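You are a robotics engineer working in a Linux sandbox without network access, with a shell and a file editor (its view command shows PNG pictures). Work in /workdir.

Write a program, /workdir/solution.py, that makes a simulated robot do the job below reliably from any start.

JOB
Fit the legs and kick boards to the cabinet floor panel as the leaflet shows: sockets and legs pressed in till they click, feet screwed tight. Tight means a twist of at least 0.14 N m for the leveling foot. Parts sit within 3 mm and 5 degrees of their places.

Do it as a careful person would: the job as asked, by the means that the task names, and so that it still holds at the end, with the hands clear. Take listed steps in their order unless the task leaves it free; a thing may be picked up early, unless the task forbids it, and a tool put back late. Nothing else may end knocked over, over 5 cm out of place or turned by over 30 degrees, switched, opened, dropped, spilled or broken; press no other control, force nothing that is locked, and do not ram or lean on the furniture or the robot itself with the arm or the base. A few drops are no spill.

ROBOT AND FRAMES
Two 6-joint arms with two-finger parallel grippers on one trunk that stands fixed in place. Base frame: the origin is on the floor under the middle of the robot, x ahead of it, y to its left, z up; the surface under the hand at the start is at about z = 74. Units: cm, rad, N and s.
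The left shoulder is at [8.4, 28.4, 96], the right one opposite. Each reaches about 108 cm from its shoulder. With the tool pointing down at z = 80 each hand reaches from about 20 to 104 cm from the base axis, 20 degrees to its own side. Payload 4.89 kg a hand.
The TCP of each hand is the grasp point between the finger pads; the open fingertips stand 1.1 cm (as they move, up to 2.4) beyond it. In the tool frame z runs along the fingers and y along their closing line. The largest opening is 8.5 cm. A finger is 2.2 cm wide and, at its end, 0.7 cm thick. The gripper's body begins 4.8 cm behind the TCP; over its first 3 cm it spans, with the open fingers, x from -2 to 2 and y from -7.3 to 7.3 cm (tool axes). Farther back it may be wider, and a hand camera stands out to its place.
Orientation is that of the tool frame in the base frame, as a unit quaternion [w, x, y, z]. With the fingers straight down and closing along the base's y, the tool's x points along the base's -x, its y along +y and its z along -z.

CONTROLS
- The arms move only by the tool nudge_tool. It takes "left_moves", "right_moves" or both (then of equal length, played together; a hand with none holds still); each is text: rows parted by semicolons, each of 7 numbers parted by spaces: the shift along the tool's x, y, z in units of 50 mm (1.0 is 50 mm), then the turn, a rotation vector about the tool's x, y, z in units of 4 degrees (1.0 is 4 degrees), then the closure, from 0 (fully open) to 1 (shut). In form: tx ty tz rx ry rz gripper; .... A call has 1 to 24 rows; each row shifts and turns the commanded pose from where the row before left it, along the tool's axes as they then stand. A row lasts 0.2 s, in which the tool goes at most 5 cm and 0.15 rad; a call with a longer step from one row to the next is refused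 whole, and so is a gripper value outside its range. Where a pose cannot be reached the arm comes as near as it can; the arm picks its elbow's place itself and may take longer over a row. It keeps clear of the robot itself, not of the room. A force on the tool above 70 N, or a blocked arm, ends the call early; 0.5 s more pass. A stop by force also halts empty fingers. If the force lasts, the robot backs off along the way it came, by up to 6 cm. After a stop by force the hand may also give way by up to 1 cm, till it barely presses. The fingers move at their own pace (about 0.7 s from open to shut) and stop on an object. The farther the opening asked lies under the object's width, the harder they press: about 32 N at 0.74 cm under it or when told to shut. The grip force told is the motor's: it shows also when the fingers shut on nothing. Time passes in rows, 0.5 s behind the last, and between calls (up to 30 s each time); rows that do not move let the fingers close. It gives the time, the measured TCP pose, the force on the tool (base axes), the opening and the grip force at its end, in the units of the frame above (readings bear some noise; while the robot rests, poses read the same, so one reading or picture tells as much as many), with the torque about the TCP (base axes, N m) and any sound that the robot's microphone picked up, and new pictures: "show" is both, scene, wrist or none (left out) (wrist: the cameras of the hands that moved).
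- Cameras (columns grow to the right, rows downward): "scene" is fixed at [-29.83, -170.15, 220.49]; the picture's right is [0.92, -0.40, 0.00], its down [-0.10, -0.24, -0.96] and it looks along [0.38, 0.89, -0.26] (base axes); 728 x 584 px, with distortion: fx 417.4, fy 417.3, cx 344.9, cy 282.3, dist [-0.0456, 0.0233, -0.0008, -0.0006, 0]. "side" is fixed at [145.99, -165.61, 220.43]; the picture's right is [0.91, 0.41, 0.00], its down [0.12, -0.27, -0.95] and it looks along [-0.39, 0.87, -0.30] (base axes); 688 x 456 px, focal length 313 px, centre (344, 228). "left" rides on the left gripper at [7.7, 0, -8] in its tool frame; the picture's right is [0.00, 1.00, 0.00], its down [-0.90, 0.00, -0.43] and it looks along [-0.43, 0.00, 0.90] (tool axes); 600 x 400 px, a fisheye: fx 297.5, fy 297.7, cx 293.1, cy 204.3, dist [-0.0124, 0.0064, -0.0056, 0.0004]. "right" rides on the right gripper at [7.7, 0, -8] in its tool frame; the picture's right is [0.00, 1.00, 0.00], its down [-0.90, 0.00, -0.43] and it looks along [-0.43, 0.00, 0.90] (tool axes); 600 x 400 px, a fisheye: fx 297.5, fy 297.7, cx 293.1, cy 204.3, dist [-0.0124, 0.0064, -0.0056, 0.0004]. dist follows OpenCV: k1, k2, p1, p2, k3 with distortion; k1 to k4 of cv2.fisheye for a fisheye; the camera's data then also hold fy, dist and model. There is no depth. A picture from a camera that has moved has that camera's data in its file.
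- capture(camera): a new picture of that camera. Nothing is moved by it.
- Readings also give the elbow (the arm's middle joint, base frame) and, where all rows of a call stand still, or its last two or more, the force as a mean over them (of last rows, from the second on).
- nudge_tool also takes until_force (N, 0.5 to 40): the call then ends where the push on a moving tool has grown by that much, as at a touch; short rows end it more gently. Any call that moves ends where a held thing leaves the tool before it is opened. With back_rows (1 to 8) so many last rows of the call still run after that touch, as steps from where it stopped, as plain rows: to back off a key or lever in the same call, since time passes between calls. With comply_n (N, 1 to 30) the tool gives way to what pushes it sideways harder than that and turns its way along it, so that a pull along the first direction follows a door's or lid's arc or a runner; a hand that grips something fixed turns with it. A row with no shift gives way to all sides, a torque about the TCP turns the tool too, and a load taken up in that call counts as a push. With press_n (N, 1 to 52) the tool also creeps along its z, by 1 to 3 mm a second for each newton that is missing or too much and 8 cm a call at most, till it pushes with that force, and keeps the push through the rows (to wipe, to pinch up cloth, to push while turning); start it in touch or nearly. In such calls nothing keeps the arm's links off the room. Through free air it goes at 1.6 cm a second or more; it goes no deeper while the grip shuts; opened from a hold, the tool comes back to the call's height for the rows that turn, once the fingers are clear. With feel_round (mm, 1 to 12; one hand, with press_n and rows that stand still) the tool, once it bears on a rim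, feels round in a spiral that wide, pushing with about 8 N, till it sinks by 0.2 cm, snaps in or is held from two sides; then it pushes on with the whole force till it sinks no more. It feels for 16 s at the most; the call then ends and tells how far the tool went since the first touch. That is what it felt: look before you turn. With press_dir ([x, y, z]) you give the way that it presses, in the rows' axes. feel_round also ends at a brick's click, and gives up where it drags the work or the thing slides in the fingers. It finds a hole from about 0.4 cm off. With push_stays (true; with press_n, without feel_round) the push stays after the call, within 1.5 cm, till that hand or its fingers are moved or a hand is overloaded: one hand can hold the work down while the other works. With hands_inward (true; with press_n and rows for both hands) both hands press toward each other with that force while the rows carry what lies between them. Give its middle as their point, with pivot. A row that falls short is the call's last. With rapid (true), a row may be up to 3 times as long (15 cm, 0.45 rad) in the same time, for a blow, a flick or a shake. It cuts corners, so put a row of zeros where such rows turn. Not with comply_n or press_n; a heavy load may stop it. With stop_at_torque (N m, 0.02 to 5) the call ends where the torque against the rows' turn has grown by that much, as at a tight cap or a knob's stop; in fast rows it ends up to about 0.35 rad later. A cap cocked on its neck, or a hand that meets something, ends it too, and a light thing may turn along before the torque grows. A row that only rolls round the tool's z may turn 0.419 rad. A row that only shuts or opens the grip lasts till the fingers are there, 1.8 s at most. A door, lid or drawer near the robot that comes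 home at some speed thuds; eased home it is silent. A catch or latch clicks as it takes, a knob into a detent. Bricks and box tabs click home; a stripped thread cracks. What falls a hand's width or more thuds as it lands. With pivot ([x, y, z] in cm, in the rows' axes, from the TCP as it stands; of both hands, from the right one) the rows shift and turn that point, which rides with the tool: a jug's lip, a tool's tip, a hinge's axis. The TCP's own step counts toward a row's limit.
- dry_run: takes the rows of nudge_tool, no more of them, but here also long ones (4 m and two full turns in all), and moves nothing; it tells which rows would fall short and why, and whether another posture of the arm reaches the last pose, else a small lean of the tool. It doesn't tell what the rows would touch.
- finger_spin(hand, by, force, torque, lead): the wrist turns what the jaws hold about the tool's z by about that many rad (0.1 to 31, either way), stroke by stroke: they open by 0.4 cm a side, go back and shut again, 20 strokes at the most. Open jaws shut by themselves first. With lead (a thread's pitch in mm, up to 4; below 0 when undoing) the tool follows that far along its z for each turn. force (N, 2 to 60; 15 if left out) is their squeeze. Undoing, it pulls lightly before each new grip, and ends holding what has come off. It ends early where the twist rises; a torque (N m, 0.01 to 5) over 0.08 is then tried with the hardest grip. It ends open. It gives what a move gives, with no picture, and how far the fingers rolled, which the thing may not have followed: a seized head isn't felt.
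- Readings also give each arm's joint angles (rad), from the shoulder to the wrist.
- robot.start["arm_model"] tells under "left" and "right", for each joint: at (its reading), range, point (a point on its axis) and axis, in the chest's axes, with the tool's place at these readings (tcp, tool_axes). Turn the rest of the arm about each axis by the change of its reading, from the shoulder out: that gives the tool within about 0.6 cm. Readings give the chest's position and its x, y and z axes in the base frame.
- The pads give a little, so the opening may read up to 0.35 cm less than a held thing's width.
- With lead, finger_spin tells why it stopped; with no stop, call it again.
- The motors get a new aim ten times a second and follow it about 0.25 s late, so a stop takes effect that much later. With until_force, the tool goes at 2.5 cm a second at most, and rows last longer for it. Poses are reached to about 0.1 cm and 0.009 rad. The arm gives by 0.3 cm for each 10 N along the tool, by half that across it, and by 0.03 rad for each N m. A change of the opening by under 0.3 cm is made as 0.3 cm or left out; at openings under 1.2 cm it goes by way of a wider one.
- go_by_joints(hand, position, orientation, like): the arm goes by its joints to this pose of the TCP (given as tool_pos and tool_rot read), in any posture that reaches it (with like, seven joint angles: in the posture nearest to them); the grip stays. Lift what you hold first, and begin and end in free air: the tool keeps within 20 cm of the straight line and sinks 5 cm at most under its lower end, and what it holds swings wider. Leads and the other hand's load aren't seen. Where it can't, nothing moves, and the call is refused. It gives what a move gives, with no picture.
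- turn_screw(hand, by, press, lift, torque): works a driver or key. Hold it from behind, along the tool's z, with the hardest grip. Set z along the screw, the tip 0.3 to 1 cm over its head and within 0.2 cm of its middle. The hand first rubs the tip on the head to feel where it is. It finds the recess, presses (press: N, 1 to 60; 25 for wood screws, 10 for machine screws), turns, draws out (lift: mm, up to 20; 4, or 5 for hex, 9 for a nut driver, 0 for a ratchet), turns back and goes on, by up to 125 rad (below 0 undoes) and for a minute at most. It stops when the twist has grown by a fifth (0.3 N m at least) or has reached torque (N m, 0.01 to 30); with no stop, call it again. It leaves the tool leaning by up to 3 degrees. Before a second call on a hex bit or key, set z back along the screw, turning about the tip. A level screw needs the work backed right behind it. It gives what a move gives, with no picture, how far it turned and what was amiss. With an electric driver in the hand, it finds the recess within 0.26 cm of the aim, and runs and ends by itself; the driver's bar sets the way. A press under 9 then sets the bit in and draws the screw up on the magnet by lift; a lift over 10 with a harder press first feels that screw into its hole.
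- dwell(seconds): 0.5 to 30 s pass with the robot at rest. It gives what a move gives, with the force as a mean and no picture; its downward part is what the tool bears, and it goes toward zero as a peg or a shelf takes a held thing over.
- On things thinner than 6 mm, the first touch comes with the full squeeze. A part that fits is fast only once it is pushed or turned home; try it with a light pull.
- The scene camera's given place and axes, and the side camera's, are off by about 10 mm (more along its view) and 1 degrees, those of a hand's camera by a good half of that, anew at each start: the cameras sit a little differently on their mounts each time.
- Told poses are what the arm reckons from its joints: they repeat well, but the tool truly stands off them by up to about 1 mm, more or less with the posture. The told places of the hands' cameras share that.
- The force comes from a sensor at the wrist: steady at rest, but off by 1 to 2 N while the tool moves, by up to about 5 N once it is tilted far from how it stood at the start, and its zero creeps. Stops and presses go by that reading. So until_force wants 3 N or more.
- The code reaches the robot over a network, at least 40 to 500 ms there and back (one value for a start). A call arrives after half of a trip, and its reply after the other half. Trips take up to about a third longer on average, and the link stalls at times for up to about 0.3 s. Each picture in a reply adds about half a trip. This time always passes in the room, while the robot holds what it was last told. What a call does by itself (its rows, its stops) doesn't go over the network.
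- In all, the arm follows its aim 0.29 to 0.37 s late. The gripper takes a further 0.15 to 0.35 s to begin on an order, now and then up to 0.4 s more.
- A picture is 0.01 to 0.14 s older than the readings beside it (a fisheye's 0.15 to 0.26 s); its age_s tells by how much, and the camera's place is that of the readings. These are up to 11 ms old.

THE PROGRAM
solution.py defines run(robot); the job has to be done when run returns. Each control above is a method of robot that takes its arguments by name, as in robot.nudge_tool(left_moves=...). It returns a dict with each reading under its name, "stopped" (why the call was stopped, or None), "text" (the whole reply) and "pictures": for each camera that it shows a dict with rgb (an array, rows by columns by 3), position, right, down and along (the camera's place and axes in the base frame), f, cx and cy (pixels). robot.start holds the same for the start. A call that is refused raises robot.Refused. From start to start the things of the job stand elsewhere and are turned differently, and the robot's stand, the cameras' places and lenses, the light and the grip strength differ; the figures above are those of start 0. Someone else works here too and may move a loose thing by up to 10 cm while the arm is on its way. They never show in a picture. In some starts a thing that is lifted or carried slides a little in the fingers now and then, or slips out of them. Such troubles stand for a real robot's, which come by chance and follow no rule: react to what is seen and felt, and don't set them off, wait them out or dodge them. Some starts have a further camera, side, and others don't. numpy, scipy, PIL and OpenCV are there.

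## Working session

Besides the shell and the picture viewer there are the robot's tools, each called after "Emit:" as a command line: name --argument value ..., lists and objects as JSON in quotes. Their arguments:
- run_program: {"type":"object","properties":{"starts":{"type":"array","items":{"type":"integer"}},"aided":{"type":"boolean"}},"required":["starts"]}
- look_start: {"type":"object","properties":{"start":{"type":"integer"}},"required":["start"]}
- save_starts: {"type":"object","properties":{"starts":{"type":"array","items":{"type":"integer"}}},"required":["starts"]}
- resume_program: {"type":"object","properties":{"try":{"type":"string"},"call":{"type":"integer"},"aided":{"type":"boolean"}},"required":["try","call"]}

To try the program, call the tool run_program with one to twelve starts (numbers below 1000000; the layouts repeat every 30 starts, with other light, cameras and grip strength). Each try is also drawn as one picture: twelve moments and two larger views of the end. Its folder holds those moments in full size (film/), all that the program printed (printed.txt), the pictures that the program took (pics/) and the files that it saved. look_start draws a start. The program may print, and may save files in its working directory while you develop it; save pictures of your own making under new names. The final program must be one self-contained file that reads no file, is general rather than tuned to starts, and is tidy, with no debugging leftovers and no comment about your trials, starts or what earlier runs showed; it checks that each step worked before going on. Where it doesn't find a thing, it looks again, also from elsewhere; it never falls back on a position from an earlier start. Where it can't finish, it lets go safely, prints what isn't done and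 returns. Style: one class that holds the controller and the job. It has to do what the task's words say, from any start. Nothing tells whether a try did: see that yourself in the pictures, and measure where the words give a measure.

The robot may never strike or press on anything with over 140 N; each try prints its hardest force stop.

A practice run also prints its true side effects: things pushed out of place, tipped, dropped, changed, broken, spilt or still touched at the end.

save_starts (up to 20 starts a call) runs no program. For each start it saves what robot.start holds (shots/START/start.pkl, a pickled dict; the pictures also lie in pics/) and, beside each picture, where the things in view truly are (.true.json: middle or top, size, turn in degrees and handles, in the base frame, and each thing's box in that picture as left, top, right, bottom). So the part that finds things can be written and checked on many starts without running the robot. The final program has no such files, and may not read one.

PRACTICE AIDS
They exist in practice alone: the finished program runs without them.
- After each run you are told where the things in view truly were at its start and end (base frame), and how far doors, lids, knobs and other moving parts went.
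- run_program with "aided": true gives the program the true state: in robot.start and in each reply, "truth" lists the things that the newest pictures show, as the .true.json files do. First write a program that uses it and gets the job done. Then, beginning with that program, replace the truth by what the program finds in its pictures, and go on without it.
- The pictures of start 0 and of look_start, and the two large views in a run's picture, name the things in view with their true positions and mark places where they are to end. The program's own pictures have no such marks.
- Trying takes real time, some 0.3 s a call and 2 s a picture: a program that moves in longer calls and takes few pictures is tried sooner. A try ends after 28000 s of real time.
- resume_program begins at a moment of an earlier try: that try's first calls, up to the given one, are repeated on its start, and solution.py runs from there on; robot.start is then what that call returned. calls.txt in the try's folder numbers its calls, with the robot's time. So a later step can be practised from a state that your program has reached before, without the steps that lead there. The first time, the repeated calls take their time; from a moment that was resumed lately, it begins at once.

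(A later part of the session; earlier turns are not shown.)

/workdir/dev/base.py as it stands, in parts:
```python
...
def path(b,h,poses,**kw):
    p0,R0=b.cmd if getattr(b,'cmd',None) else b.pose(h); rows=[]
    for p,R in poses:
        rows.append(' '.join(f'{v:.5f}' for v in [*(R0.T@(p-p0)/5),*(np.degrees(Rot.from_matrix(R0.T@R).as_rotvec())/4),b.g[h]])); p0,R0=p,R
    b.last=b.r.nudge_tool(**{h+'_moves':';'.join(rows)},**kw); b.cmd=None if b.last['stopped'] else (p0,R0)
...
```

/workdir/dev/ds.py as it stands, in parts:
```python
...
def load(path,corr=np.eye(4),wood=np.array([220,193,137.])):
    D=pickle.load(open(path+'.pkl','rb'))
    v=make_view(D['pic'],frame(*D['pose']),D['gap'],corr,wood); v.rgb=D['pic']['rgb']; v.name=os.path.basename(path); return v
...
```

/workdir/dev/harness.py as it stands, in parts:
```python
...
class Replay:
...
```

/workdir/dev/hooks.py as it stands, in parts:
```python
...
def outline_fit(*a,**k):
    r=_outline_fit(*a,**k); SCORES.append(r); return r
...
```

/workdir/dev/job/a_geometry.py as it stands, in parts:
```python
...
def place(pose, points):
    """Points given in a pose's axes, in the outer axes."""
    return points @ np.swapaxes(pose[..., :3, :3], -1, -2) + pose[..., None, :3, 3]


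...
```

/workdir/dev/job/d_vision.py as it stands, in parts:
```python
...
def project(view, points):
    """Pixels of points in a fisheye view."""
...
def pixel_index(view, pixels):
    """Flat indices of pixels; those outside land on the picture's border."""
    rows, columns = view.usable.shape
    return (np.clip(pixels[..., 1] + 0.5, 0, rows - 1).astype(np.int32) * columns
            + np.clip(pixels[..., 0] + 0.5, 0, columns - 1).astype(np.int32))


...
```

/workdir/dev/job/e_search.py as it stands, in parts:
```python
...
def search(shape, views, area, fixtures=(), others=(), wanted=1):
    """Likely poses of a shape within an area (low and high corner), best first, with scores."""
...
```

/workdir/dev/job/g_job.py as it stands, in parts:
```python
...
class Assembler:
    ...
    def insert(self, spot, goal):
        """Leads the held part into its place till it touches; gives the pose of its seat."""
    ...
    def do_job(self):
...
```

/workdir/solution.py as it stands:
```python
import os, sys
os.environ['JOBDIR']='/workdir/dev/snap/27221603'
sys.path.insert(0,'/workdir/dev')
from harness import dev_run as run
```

```bash
cd /workdir && ls -l --time-style=full-iso runs/014_start0/{solution.py,log.txt,film.png} runs/014_start22/{solution.py,log.txt,film.png} | cut -c30-; ls -l --time-style=full-iso runs/014_start0/st_* | cut -c40- | sed -n '1p;5p;9p;12p;15p'; du -sh runs/014*; df -h . | tail -1; ls runs/014_start0/ov | tr '\n' ' '; python3 - <<'E'
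import cv2,numpy as np,glob
L=[cv2.imread(f'/workdir/runs/014_start0/ov/{n}.jpg') for n in ('0108_take','0204_take','0226_take','0285_take')]
cv2.imwrite('/workdir/view/a.png',np.vstack([np.hstack([a[:,120:780] for a in L[:2]]),np.hstack([a[:,120:780] for a in L[2:]])]))
E
```

```text
020 1970-01-01 00:00:00.000000000 +0000 runs/014_start0/film.png
166 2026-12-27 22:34:17.474263516 +0000 runs/014_start0/log.txt
134 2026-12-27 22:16:26.985209513 +0000 runs/014_start0/solution.py
987 1970-01-01 00:00:00.000000000 +0000 runs/014_start22/film.png
913 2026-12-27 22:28:52.161090154 +0000 runs/014_start22/log.txt
134 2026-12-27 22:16:24.494830602 +0000 runs/014_start22/solution.py
27 22:18:03.041640148 +0000 runs/014_start0/st_0036_socket.pkl
27 22:19:38.311070120 +0000 runs/014_start0/st_0106_leg.pkl
27 22:23:14.883802725 +0000 runs/014_start0/st_0217_leg.pkl
27 22:24:34.078758829 +0000 runs/014_start0/st_0276_connector.pkl
27 22:28:29.470383074 +0000 runs/014_start0/st_0416_foot.pkl
92M	runs/014_start0
80M	runs/014_start22
/dev/vda        252G  2.4G   79G   3% /
0042_take.jpg 0047_aim.jpg 0060_take.jpg 0063_aim.jpg 0075_take.jpg 0078_aim.jpg 0093_take.jpg 0096_aim.jpg 0108_take.jpg 0114_aim.jpg 0130_inspect.jpg 0135_take.jpg 0139_aim.jpg 0155_inspect.jpg 0162_take.jpg 0177_inspect.jpg 0182_take.jpg 0186_aim.jpg 0199_inspect.jpg 0204_take.jpg 0207_aim.jpg 0221_inspect.jpg 0226_take.jpg 0229_aim.jpg 0242_take.jpg 0245_aim.jpg 0262_take.jpg 0266_aim.jpg 0280_inspect.jpg 0285_take.jpg 0289_aim.jpg 0302_aim.jpg 0315_take.jpg 0318_aim.jpg 0362_take.jpg 0365_aim.jpg 0422_take.jpg 0425_aim.jpg 0506_take.jpg 0509_aim.jpg 0688_aim.jpg 0693_take.jpg 
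```

View /workdir/view/a.png

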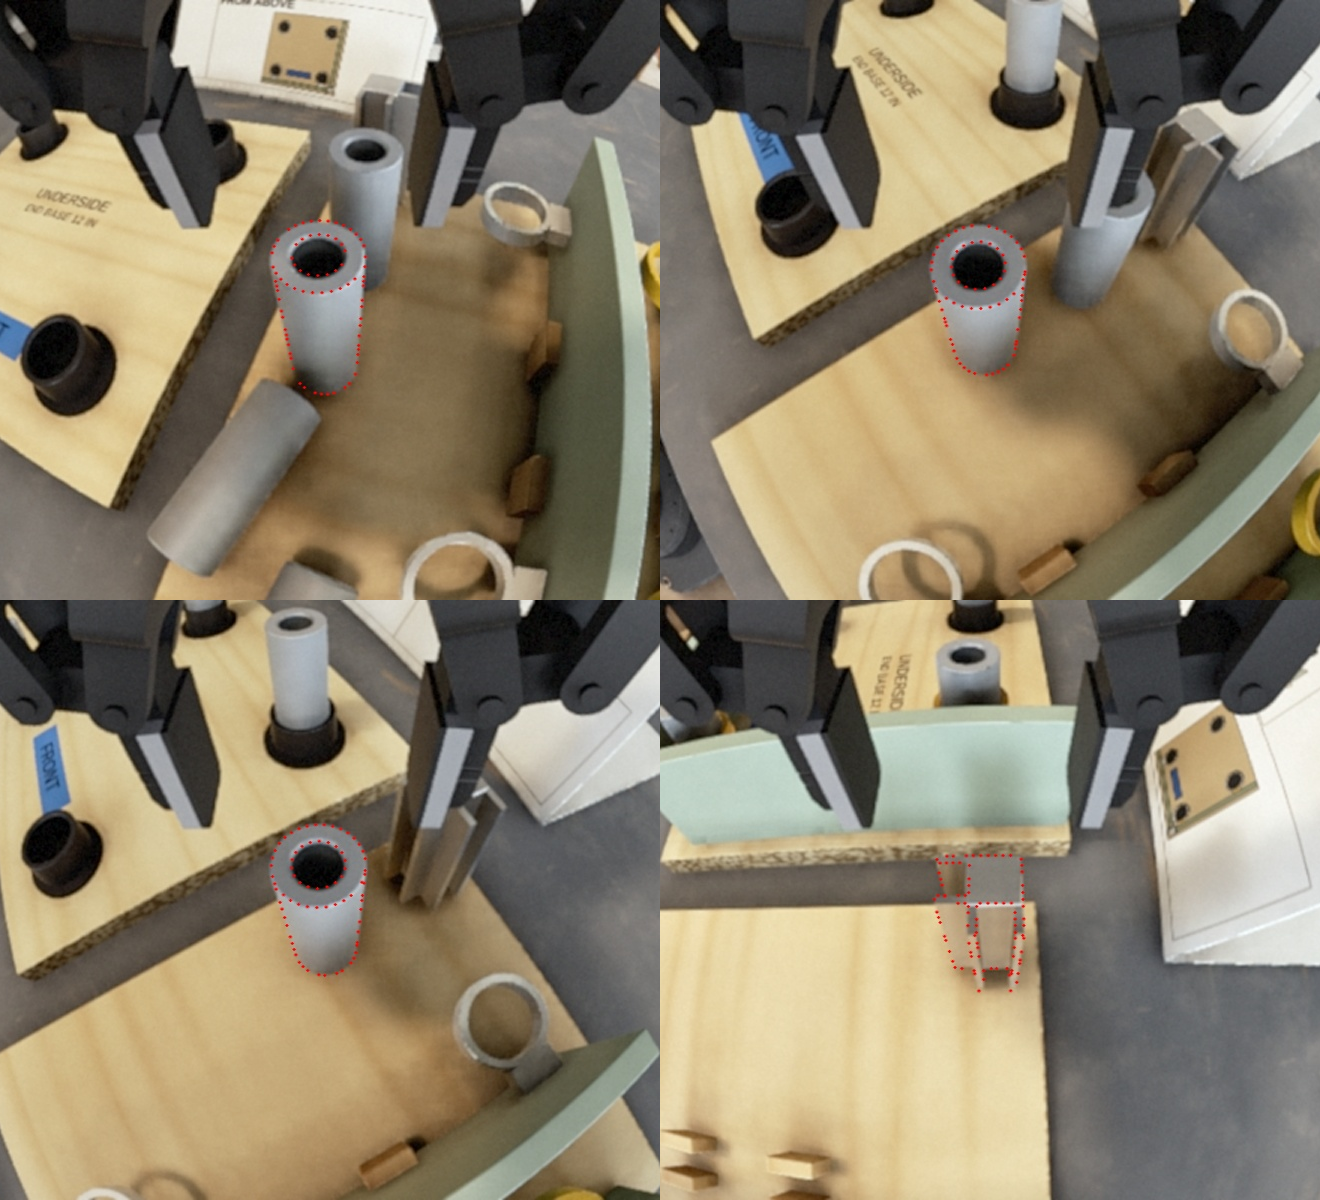

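```bash
cd /workdir && ls runs/014_start22/pics | grep png | tr '\n' ' ' | cut -c1-1500; python3 - <<'E'
import pickle,cv2,numpy as np
def caps(d,lo,hi):
    f=open(d+'/calls.pkl','rb'); pickle.load(f); L=[]
    for n in range(1,hi+1):
        name,kw,r=pickle.load(f)
        if name=='capture' and n>=lo: L.append(r['pictures'][kw['camera']]['rgb'][::-1,::-1,::-1])
    return L
L=caps('/workdir/runs/014_start22',250,284)+caps('/workdir/runs/014_start0',277,280)
print(len(L))
L=[cv2.resize((255*(a[90:330,170:450]/255.)**.7).astype('uint8'),None,fx=1.5,fy=1.5,interpolation=cv2.INTER_CUBIC) for a in L]
while len(L)%3: L.append(L[0]*0)
cv2.imwrite('/workdir/view/a.png',np.vstack([np.hstack(L[i:i+3]) for i in range(0,len(L),3)]))
E
```

```text
000_left.png 000_right.png 000_scene.png 003_right.png 006_right.png 009_right.png 011_right.png 014_right.png 016_right.png 019_right.png 021_right.png 024_right.png 028_left.png 031_left.png 033_left.png 036_left.png 038_left.png 041_left.png 043_left.png 046_left.png 050_right.png 058_right.png 073_right.png 083_right.png 097_right.png 104_right.png 120_left.png 127_left.png 141_right.png 148_right.png 159_right.png 161_right.png 163_right.png 170_right.png 184_right.png 186_right.png 189_right.png 195_right.png 211_right.png 213_right.png 215_right.png 221_right.png 236_right.png 243_right.png 258_right.png 265_right.png 279_right.png 288_right.png 291_right.png 294_right.png 297_right.png 303_right.png 317_right.png 325_right.png 327_right.png 334_right.png 374_left.png 380_left.png 441_left.png 449_left.png 502_right.png 505_right.png 507_right.png 514_right.png 
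8
```

View /workdir/view/a.png

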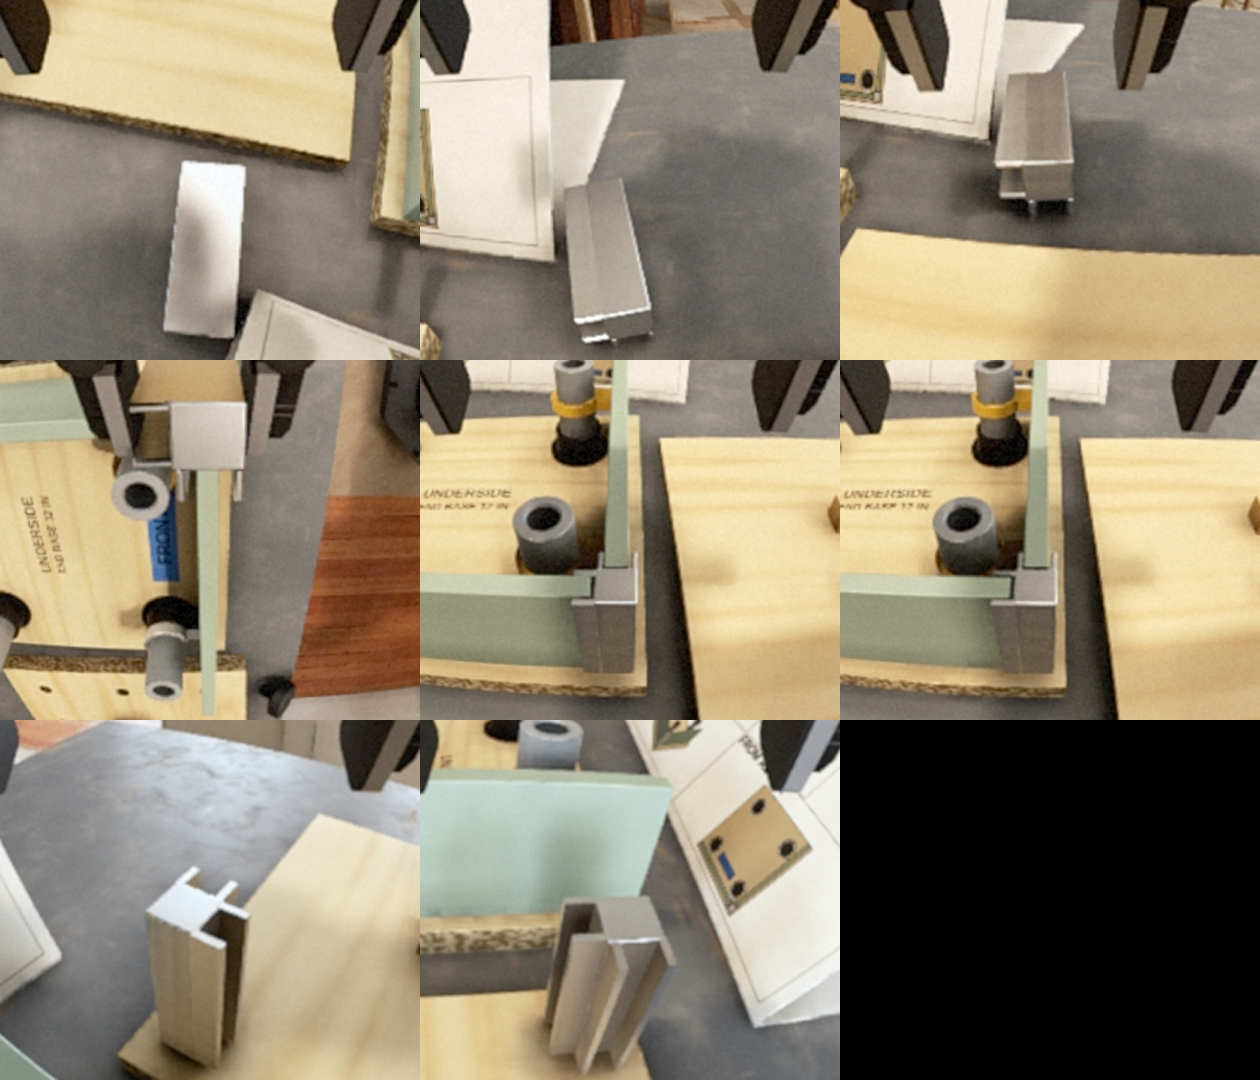

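```bash
cd /workdir && cat > dev/t18.py <<'E'
# replay a run with its snapshot and print the tones at the paint spots of what `agreement` was asked about in close-ups
import os,sys,re
d=sys.argv[1]; os.environ['JOBDIR']=re.search(r"JOBDIR'\]='(.*)'",open(d+'/solution.py').read()).group(1)
sys.path.insert(0,'/workdir/dev'); import harness as H; from harness import *
class T(Assembler):
    def look(s): s.lv=super().look(); return s.lv
    def take(s,plan):
        try: return super().take(plan)
        finally:
            t=plan.thing; pts=place(t.pose,t.shape.paints[0][1]); print(t.shape.name,s.hand,f'{outline_fit(t.shape,t.pose,[s.lv]):.2f}',*s.lv.tone[pixel_index(s.lv,project(s.lv,pts))][:3])
T(Replay(d)).do_job()
E
(timeout 500 python3 dev/t18.py runs/014_start0 > /tmp/a0.txt 2>&1 &  timeout 500 python3 dev/t18.py runs/014_start22 > /tmp/a22.txt 2>&1; wait); cat /tmp/a0.txt /tmp/a22.txt | sort | cut -c1-150
```

```text
Trouble: the leg is not where it was.
connector right 0.62 [-0.77  0.04  0.13] [-0.75  0.04  0.13] [-0.51 -0.03  0.18]
connector right 0.63 [-0.38  0.08  0.09] [-0.59 -0.05  0.29] [-0.39  0.07  0.07]
foot left 0.64 [-2.1   0.05  0.2 ] [-2.17  0.03  0.24] [-2.12  0.12  0.21]
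foot left 0.69 [-2.12  0.06  0.02] [-2.48  0.09 -0.05] [-2.12  0.06  0.09]
foot left 0.70 [-2.31  0.15  0.17] [-2.52  0.12  0.2 ] [-2.54  0.14  0.22]
foot left 0.75 [-2.39  0.07  0.22] [-2.51  0.12  0.29] [-2.02  0.05  0.32]
foot left 0.76 [-2.13  0.03  0.05] [-2.33  0.12  0.09] [-2.19  0.11  0.17]
foot right 0.69 [-2.13  0.03  0.25] [-2.14  0.08  0.27] [-1.69  0.04  0.17]
foot right 0.71 [-2.72 -0.04  0.34] [-2.46 -0.02  0.29] [-2.68 -0.02  0.4 ]
foot right 0.73 [-3.14  0.11  0.18] [-2.95  0.01  0.29] [-3.19  0.14  0.13]
foot right 0.74 [-2.42 -0.07  0.21] [-2.21  0.09  0.26] [-2.48 -0.03  0.34]
front board right 0.75 [-0.37 -0.25  0.24] [-0.35 -0.25  0.24] [-0.   -0.14  0.21]
front board right 0.76 [-0.45 -0.19  0.09] [-0.36 -0.19  0.1 ] [-0.01 -0.13  0.16]
leg left 0.73 [-0.32 -0.05  0.26] [-0.31 -0.04  0.26] [-0.39 -0.03  0.23]
leg right 0.59 [-0.25 -0.17  0.39] [-0.39 -0.12  0.4 ] [-0.5  -0.16  0.37]
leg right 0.67 [-0.66 -0.06  0.25] [-0.91 -0.06  0.25] [-0.71 -0.05  0.22]
leg right 0.68 [-0.12 -0.15  0.42] [-0.68 -0.13  0.39] [-0.29 -0.13  0.39]
leg right 0.69 [-0.56 -0.06  0.24] [-0.79 -0.08  0.23] [-0.68 -0.04  0.2 ]
leg right 0.69 [-0.8  -0.09  0.31] [-0.86 -0.07  0.32] [-0.9  -0.08  0.32]
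leg right 0.70 [-0.14 -0.16  0.41] [-0.68 -0.12  0.37] [-0.33 -0.12  0.38]
leg right 0.70 [-0.55 -0.06  0.24] [-0.78 -0.06  0.24] [-0.66 -0.03  0.19]
leg right 0.71 [-1.02 -0.07  0.18] [-0.69 -0.07  0.24] [-1.19 -0.01  0.14]
leg right 0.82 [-0.24 -0.05  0.3 ] [-0.25 -0.06  0.3 ] [-0.26 -0.05  0.3 ]
side board right 0.72 [-0.26 -0.23  0.23] [-0.24 -0.24  0.22] [ 0.05 -0.16  0.21]
side board right 0.77 [-0.46 -0.17  0.08] [-0.49 -0.17  0.08] [-0.2  -0.14  0.13]
socket left 0.71 [-3.13  0.12  0.12] [-3.5  -0.15  0.18] [-2.75  0.08  0.13]
socket right 0.66 [-3.59 -0.19  0.47] [-3.3  -0.03  0.39] [-3.54 -0.21  0.13]
socket right 0.68 [-3.5  -0.31  0.33] [-2.13  0.01  0.33] [-3.53 -0.13  0.33]
socket right 0.70 [-3.61 -0.22  0.49] [-2.55 -0.05  0.31] [-3.45 -0.1   0.41]
socket right 0.71 [-3.4   0.04  0.56] [-2.68  0.12  0.03] [-3.69 -0.24  0.15]
socket right 0.72 [-3.42 -0.08  0.5 ] [-2.03 -0.01  0.33] [-3.56 -0.16  0.32]
socket right 0.72 [-3.75 -0.06  0.33] [-2.71  0.18  0.15] [-3.72 -0.13  0.49]
socket right 0.75 [-3.81 -0.12  0.44] [-2.44  0.03  0.18] [-3.86 -0.08  0.19]
```

```bash
cd /workdir && wc dev/job/*.py && sed -n 1,330p dev/job/g_job.py
```

```text
  166  1001  7100 dev/job/a_geometry.py
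  105   562  4654 dev/job/b_solids.py
   88   681  4937 dev/job/c_parts.py
  198  1340 10874 dev/job/d_vision.py
  178  1170  9211 dev/job/e_search.py
  221  1485 11955 dev/job/f_plan.py
  676  3806 33806 dev/job/g_job.py
 1632 10045 82537 total


# ------------------------------------------------------------------------------------ job

# Zones that the hands keep out of, from the panel's middle: other furniture stands beside the table.
KEEP_OUT = [box((-17, 70), (52, 110), (TABLE, 90)), box((15, 70), (58, 110), (90, 170)),
            box((-17, 70), (80, 110), (90, 170))]
NOT_YET_SEEN = [box((-30, 70), (-80, 80), (TABLE, 88)), box((20, 70), (-35, 35), (TABLE, 115))]
TABLE_TOP = box((52, 150), (-90, 90), (TABLE - 9, TABLE))
PARKED = {hand: frame((50, 45 * side, 108)) @ DOWN for hand, side in SIDE.items()}
OTHER_HAND = {"left": "right", "right": "left"}

# Where to look, from the panel's middle (ahead, to the hand's side), and from where (yaw, slant).
PANEL_VIEWS = ((0, 4, 75, 28), (0, 0, 0, 8), (0, 12, -85, 33))
SUPPLY_VIEWS = ((-15, 22, -35, 8), (12, 24, 0, 13), (0, 42, 0, 13), (3, 42, 80, 28), (-15, 34, 50, 12))
SUPPLIES = {"right": (RACK, (SIDE_BOARD, FRONT_BOARD), (LEG, CONNECTOR)), "left": (TRAY, (SOCKET, FOOT))}

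# Sideways offsets that are tried in turn when a part lands on the rim of its place.
OFFSETS = [0 * X] * 2 + [radius * turn(Z, float(angle))[:3, 0] for radius, angles in (
    (0.08, (0, 180, 90, 270)), (0.12, (45, 225, 135, 315)), (0.18, range(0, 1080, 135))) for angle in angles]
PITCH, TIGHT = 0.4, 0.3
PATIENCE = 25


def make_steps():
    """The leaflet's steps. Each place has its pose on the panel, the height above it at which the
    part begins to enter, the force to try that with, and the height at which the hand lets go."""
    def spot(shape, pose, entry, probe, release=0.0):
        return Record(shape=shape, pose=pose, entry=entry, probe=probe, release=release,
                      part=None, done=False, tries=0)

    return [[spot(SOCKET, shift(x, y, 1.6), 1.2, 12) for x, y, _ in HOLES],
            [spot(LEG, shift(x, y, 5.6), 2.0, 5) for x, y, _ in HOLES],
            [spot(FRONT_BOARD, shift(-12.3, 1.335, 5.0) @ turn(Z, -90.0), 5.97, 3)],
            [spot(SIDE_BOARD, shift(1.36, -13.3, 5.0), 4.06, 3)],
            [spot(CONNECTOR, shift(-12.3, -13.3, 5.0), 8.16, 4, 4.0)],
            [spot(FOOT, shift(x, y, 9.9), 1.82, 5) for x, y, _ in HOLES]]


def supplier(shape):
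    """The hand on whose side parts of this shape are laid out."""
    return "left" if shape is SOCKET or shape is FOOT else "right"


class Assembler:
    """Drives one hand at a time, with the other parked. A step that fails raises RuntimeError."""

    def __init__(self, robot):
        self.robot, self.readings, self.sounds = robot, robot.start, ""
        self.hand, self.held, self.opening = "left", None, 8.5
        self.aim = self.tool()
        self.cameras = {hand: Record(correction=np.eye(4), wood=np.array([220.0, 193, 137])) for hand in SIDE}
        self.room, self.surveyed = shift(82, -8, 0), False
        self.fixed, self.loose = {}, []
        self.steps = make_steps()
        self.spots = sum(self.steps, [])

    # What is known of the room

    @property
    def panel(self):
        return self.fixed["panel"]

    def fixtures(self):
        return [thing for thing in self.fixed.values() if thing.shape is not LEAFLET]

    def fitted(self, but=None):
        return [Record(shape=spot.shape, pose=self.panel.pose @ spot.part)
                for spot in self.spots if spot.part is not None and spot is not but]

    def solids(self, but=None):
        """The solids of all known things but one, for telling what hides what."""
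        things = [*self.fixed.values(), *self.loose, *self.fitted(but)]
        return [solid for solid in solids_of([thing for thing in things if thing is not but])
                if solid.half.min() > 0.02]

    def scene(self, hand, but=None):
        """What a hand has to keep clear of: the ground, and all other things."""
        side = -SIDE[hand]
        things = [box((30, 58), sorted((37 * side, 66 * side)), (104, 150))]
        things += posed(KEEP_OUT + ([] if self.surveyed else NOT_YET_SEEN), self.room)
        solids = self.solids(but)
        flat = [solid.half[:2].min() > 10 and solid.pose[2, 2] > 0.9 for solid in solids]
        return Record(ground=[TABLE_TOP] + [solid for solid, low in zip(solids, flat) if low],
                      things=things + [solid for solid, low in zip(solids, flat) if not low])

    def missing(self, shape):
        """How many parts of a shape are still needed and not known."""
        return (sum(spot.shape is shape and spot.part is None for spot in self.spots)
                - sum(thing.shape is shape for thing in self.loose))

    def forget(self, thing):
        self.loose = [other for other in self.loose if other is not thing]

    # Moving the hand

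    def reading(self, name):
        return np.array(self.readings[f"{self.hand}_{name}"])

    def tool(self):
        return frame(self.reading("tool_pos"), Rotation.from_quat(np.roll(self.reading("tool_rot"), -1)).as_matrix())

    def bulk(self, but=None):
        """The opening, the scene and the load with which the hand moves now."""
        gap = self.held.width if self.held else self.opening
        return gap, self.scene(self.hand, but), load_balls(self.held) if self.held else NO_LOAD

    def follow(self, poses, settle=2, **stops):
        """Leads the commanded pose through poses, one a row. Tells whether nothing stopped it."""
        poses = [self.aim, *poses, *[poses[-1]] * settle]
        closure = 1 if self.held else np.clip(1 - self.opening / 8.5, 0, 1)
        steps = [difference(np.eye(4), inverse(before) @ after) for before, after in zip(poses, poses[1:])]
        rows = [" ".join(f"{number:.5f}" for number in (*step[:3] / 5, *np.degrees(step[3:]) / 4, closure))
                for step in steps]
        stopped = None
        while rows and not stopped:
            self.readings = self.robot.nudge_tool(**{f"{self.hand}_moves": ";".join(rows[:24])}, **stops)
            rows, stopped = rows[24:], self.readings["stopped"]
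            self.sounds += "".join(line for line in self.readings["text"].splitlines() if line.startswith("heard"))
        self.aim = self.tool() if stopped else poses[-1]
        if self.held and self.reading("finger_gap") < self.held.width - 0.7:
            name, self.held = self.held.shape.name, None
            raise RuntimeError(f"the {name} is not in the fingers")
        return not stopped

    def glide(self, pose, step=2.0, **stops):
        """A straight move that begins without load on the tool."""
        self.aim = self.tool()
        return self.follow(between(self.aim, pose, step), **stops)

    def feel(self, pose, step=0.5, force=5.0):
        """A straight move that ends at a touch. Tells how far short of the pose it ended."""
        self.glide(pose, step, until_force=force)
        return apart(self.tool(), pose)[0]

    def sink(self, depth, force, step=0.1):
        """Lowers the tool by about depth, or till it bears down with the force."""
        return self.glide(pressing(raised(self.tool(), -depth), force), step, until_force=force)

    def set_opening(self, opening):
        self.held, self.opening = None, min(opening, 8.5)
        self.follow([self.aim], 0)

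    def travel(self, pose, opening=None):
        """Goes to a pose by a clear route, feeling its way down among the parts."""
        self.aim = self.tool()
        gap, scene, load = self.bulk()
        opening = self.opening if opening is None or self.held else opening
        stretches = plan_route(self.hand, self.aim, pose, gap if self.held else max(gap, opening), scene, load)
        if stretches is None:
            raise RuntimeError("there is no clear route")
        up, across, down = stretches
        high = (down[:, 2, 3] > 88) | (len(down) == 1)
        arrived = len(up) == 1 and apart(self.aim, up[0])[0] < 0.1 or self.follow(up, 0)
        self.opening = opening
        arrived = arrived and self.follow([*across, across[-1], *down[high]])
        if arrived and not high.all():
            arrived = self.feel(pose) < 0.5
        if not arrived or apart(self.tool(), pose)[0] > 1:
            raise RuntimeError("the hand was stopped on its way")

    def park(self):
        if apart(self.tool(), PARKED[self.hand])[0] > 1:
            self.travel(PARKED[self.hand])

    def use(self, hand):
        if hand != self.hand:
            self.park()
            self.hand = hand
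            self.aim, self.opening = self.tool(), float(self.reading("finger_gap"))

    # Looking

    def view(self, picture, tool, gap):
        camera = self.cameras[self.hand]
        return make_view(picture, tool, gap, camera.correction, camera.wood)

    def look(self):
        picture = self.robot.capture(camera=self.hand)["pictures"][self.hand]
        return self.view(picture, self.tool(), float(self.reading("finger_gap")))

    def look_at(self, target, distance, azimuth, slant, lowest=94):
        """A list with a view of the target from about that direction; empty if there is none."""
        gap, scene, load = self.bulk()
        pose = plan_view(self.hand, np.array(target), distance, azimuth, slant, lowest,
                         gap if self.held else 8.5, scene, load)
        if pose is None:
            return []
        self.travel(pose, 8.5)
        return [self.look()]

    def look_round(self, table, twist=0):
        side, views = SIDE[self.hand], []
        for ahead, aside, yaw, slant in table:
            target = self.panel.pose[:3, 3] + (ahead, side * aside, 0)
            views += self.look_at(target, 31, 180 - side * (yaw + twist), slant + abs(twist) / 4)
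        return views

    def find_panel(self):
        self.use("right")
        views = []
        for target, azimuth in (((80, -8), 180), ((80, 12), 220), ((76, -28), 150), ((88, -5), 240)):
            views += self.look_at((*target, TABLE), 42, azimuth, 18)
            found = search(PANEL, views, ((62, -35), (102, 25)))
            if found and found[0].score > 0.45:
                self.fixed["panel"], self.room = found[0], shift(*found[0].pose[:2, 3], 0)
                return
        raise RuntimeError("the floor panel is not found")

    def calibrate_camera(self):
        """Finds how the hand's camera sits on its mount; gives the views that this took."""
        camera, views = self.cameras[self.hand], []
        for twist in (0, 30, -30):
            views += self.look_round(PANEL_VIEWS, twist)
            fit = calibrate(views, self.panel.pose) or (twist and calibrate(views[-3:], self.panel.pose))
            if fit:
                camera.correction, self.panel.pose = fit
                camera.wood = wood_colour([self.view(*view.shot) for view in views], self.panel.pose)
                return [self.view(*view.shot) for view in views]
        raise RuntimeError(f"the {self.hand} camera does not find the panel's holes")

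    def supply_area(self, hand):
        corners = self.panel.pose[:2, 3] + np.array([(-32, 8), (32, 62)]) * (1, SIDE[hand])
        return corners.min(0), corners.max(0)

    def find_fixed(self, shape, views, area):
        found = search(shape, views, area)
        if found and found[0].score > 0.2:
            self.fixed[shape.name] = found[0]
        if shape.name not in self.fixed:
            raise RuntimeError(f"the {shape.name} is not found")

    def find_parts(self, shapes, views, area):
        """Adds to the loose parts those of these shapes that are missing and show in the views."""
        counts = {shape.name: self.missing(shape) for shape in shapes}
        found = []
        for shape in shapes:
            if counts[shape.name]:
                others = self.solids() + solids_of(distinct(found, counts, 0.52))
                found += search(shape, views, area, self.fixtures(), others, counts[shape.name])
        for thing in distinct(found, counts, 0.3):
            thing.inspected = False
            self.loose.append(thing)

    def inspect(self, thing):
        """Looks closely at a loose part from two sides; forgets it if it is not there."""
        shape, pose, others = thing.shape, thing.pose, self.solids(thing)
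        lying = 25 < lean(pose[:3, 2]) < 155 and shape.size < 6
        azimuths = heading(pose[:3, 2]) + np.array([0, 180]) if lying else (120, 240)
        views = sum((self.look_at(pose[:3, 3], 14 + shape.size, azimuth, 38, 88) for azimuth in azimuths), [])
        found = search(shape, views, (pose[:2, 3] - 3.5, pose[:2, 3] + 3.5), self.fixtures(), others)
        kept = settle(shape, pose, views, self.fixtures(), others)
        best = max([Record(pose=kept, score=agreement(shape, kept, views, others)), *found], key=lambda fit: fit.score)
        thing.pose, thing.score, thing.inspected = best.pose, best.score, True
        if shape is LEG and bore_evidence(thing, views, others) < 0:
            thing.pose = unspun(LEG, thing.pose @ DOWN)
        if thing.score < 0.45:
            self.forget(thing)

    def survey(self, views, twist=0, whole=False):
        """Finds anew the holder on the hand's side and the parts that belong there."""
        holder, *groups = SUPPLIES[self.hand]
        views = views + self.look_round(SUPPLY_VIEWS, twist)
        area, middle = self.supply_area(self.hand), self.panel.pose[:2, 3]
        self.find_fixed(holder, views, (area[0] + 11, area[1] - 11))
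        if "leaflet" not in self.fixed:
            self.find_fixed(LEAFLET, views, (middle + (18, -25), middle + (45, 25)))
        self.loose = [thing for thing in self.loose if supplier(thing.shape) != self.hand]
        if whole:
            area = np.minimum(area[0], middle - 30), np.maximum(area[1], middle + 30)
        for group in groups:
            self.find_parts(group, views, area)

    def confirm_parts(self):
        for thing in list(self.loose):
            if thing.score < 0.5 and not thing.inspected:
                self.use("left" if thing.pose[1, 3] > self.panel.pose[1, 3] else "right")
                self.inspect(thing)

    def find_things(self, twist):
        self.find_panel()
        for hand in ("right", "left"):
            self.use(hand)
            self.survey(self.calibrate_camera(), twist)
        self.surveyed = True
        self.confirm_parts()

    def look_again(self, shape, twist):
        """Surveys the panel and a shape's side of the table, where things are not as they were."""
        self.use(supplier(shape))
        views = self.look_round(PANEL_VIEWS, twist)
        self.sight_panel(views, wide=True)
        self.survey(views, twist, whole=True)
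        self.confirm_parts()

    def assembly(self):
        """The panel with what is fitted to it, as one shape."""
        parts = [(PANEL, np.eye(4))] + [(spot.shape, spot.part) for spot in self.spots if spot.done]
        whole = Record(**vars(PANEL))
        whole.solids = [solid for shape, pose in parts for solid in posed(shape.solids, pose)]
        order = np.random.default_rng(0).permutation(sum(len(shape.points) for shape, _ in parts))
        whole.points = np.concatenate([place(pose, shape.points) for shape, pose in parts])[order]
        whole.along, whole.normal = (np.concatenate([getattr(shape, name) @ pose[:3, :3].T for shape, pose in parts])[order]
                                     for name in ("along", "normal"))
        return whole

    def held_solids(self):
        return posed(self.held.shape.solids, self.tool() @ self.held.pose) if self.held else []

    def sight_panel(self, views, wide=False):
        """Brings the panel's pose up to date; tells whether it was seen."""
        whole, others = self.assembly(), solids_of(self.loose) + self.held_solids()
        starts = [self.panel.pose]
        if wide:
            middle = self.panel.pose[:2, 3]
            starts += [thing.pose for thing in search(PANEL, views, (middle - 12, middle + 12))[:2]
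                       if apart(thing.pose, self.panel.pose)[1] < 60]
        poses = [hunt(whole, start, views, [0.3, 0.3, 0.1, 0.15, 0.15, 1.2], others) for start in starts]
        score, pose = max(((outline_fit(whole, pose, views, others), pose) for pose in poses), key=lambda fit: fit[0])
        if score > 0.4:
            self.panel.pose = pose
        return score > 0.4

    def sight_held(self, view):
        """Measures how the part lies in the fingers; tells whether it was seen there."""
        held, tool = self.held, self.tool()
        pose = hunt(held.shape, tool @ held.pose, [view], [0.3, 0.08, 0.3, 1.0, 4.0, 0.6], axes=tool[:3, :3])
        held.pose = inverse(tool) @ pose
        return outline_fit(held.shape, pose, [view]) > 0.35
```

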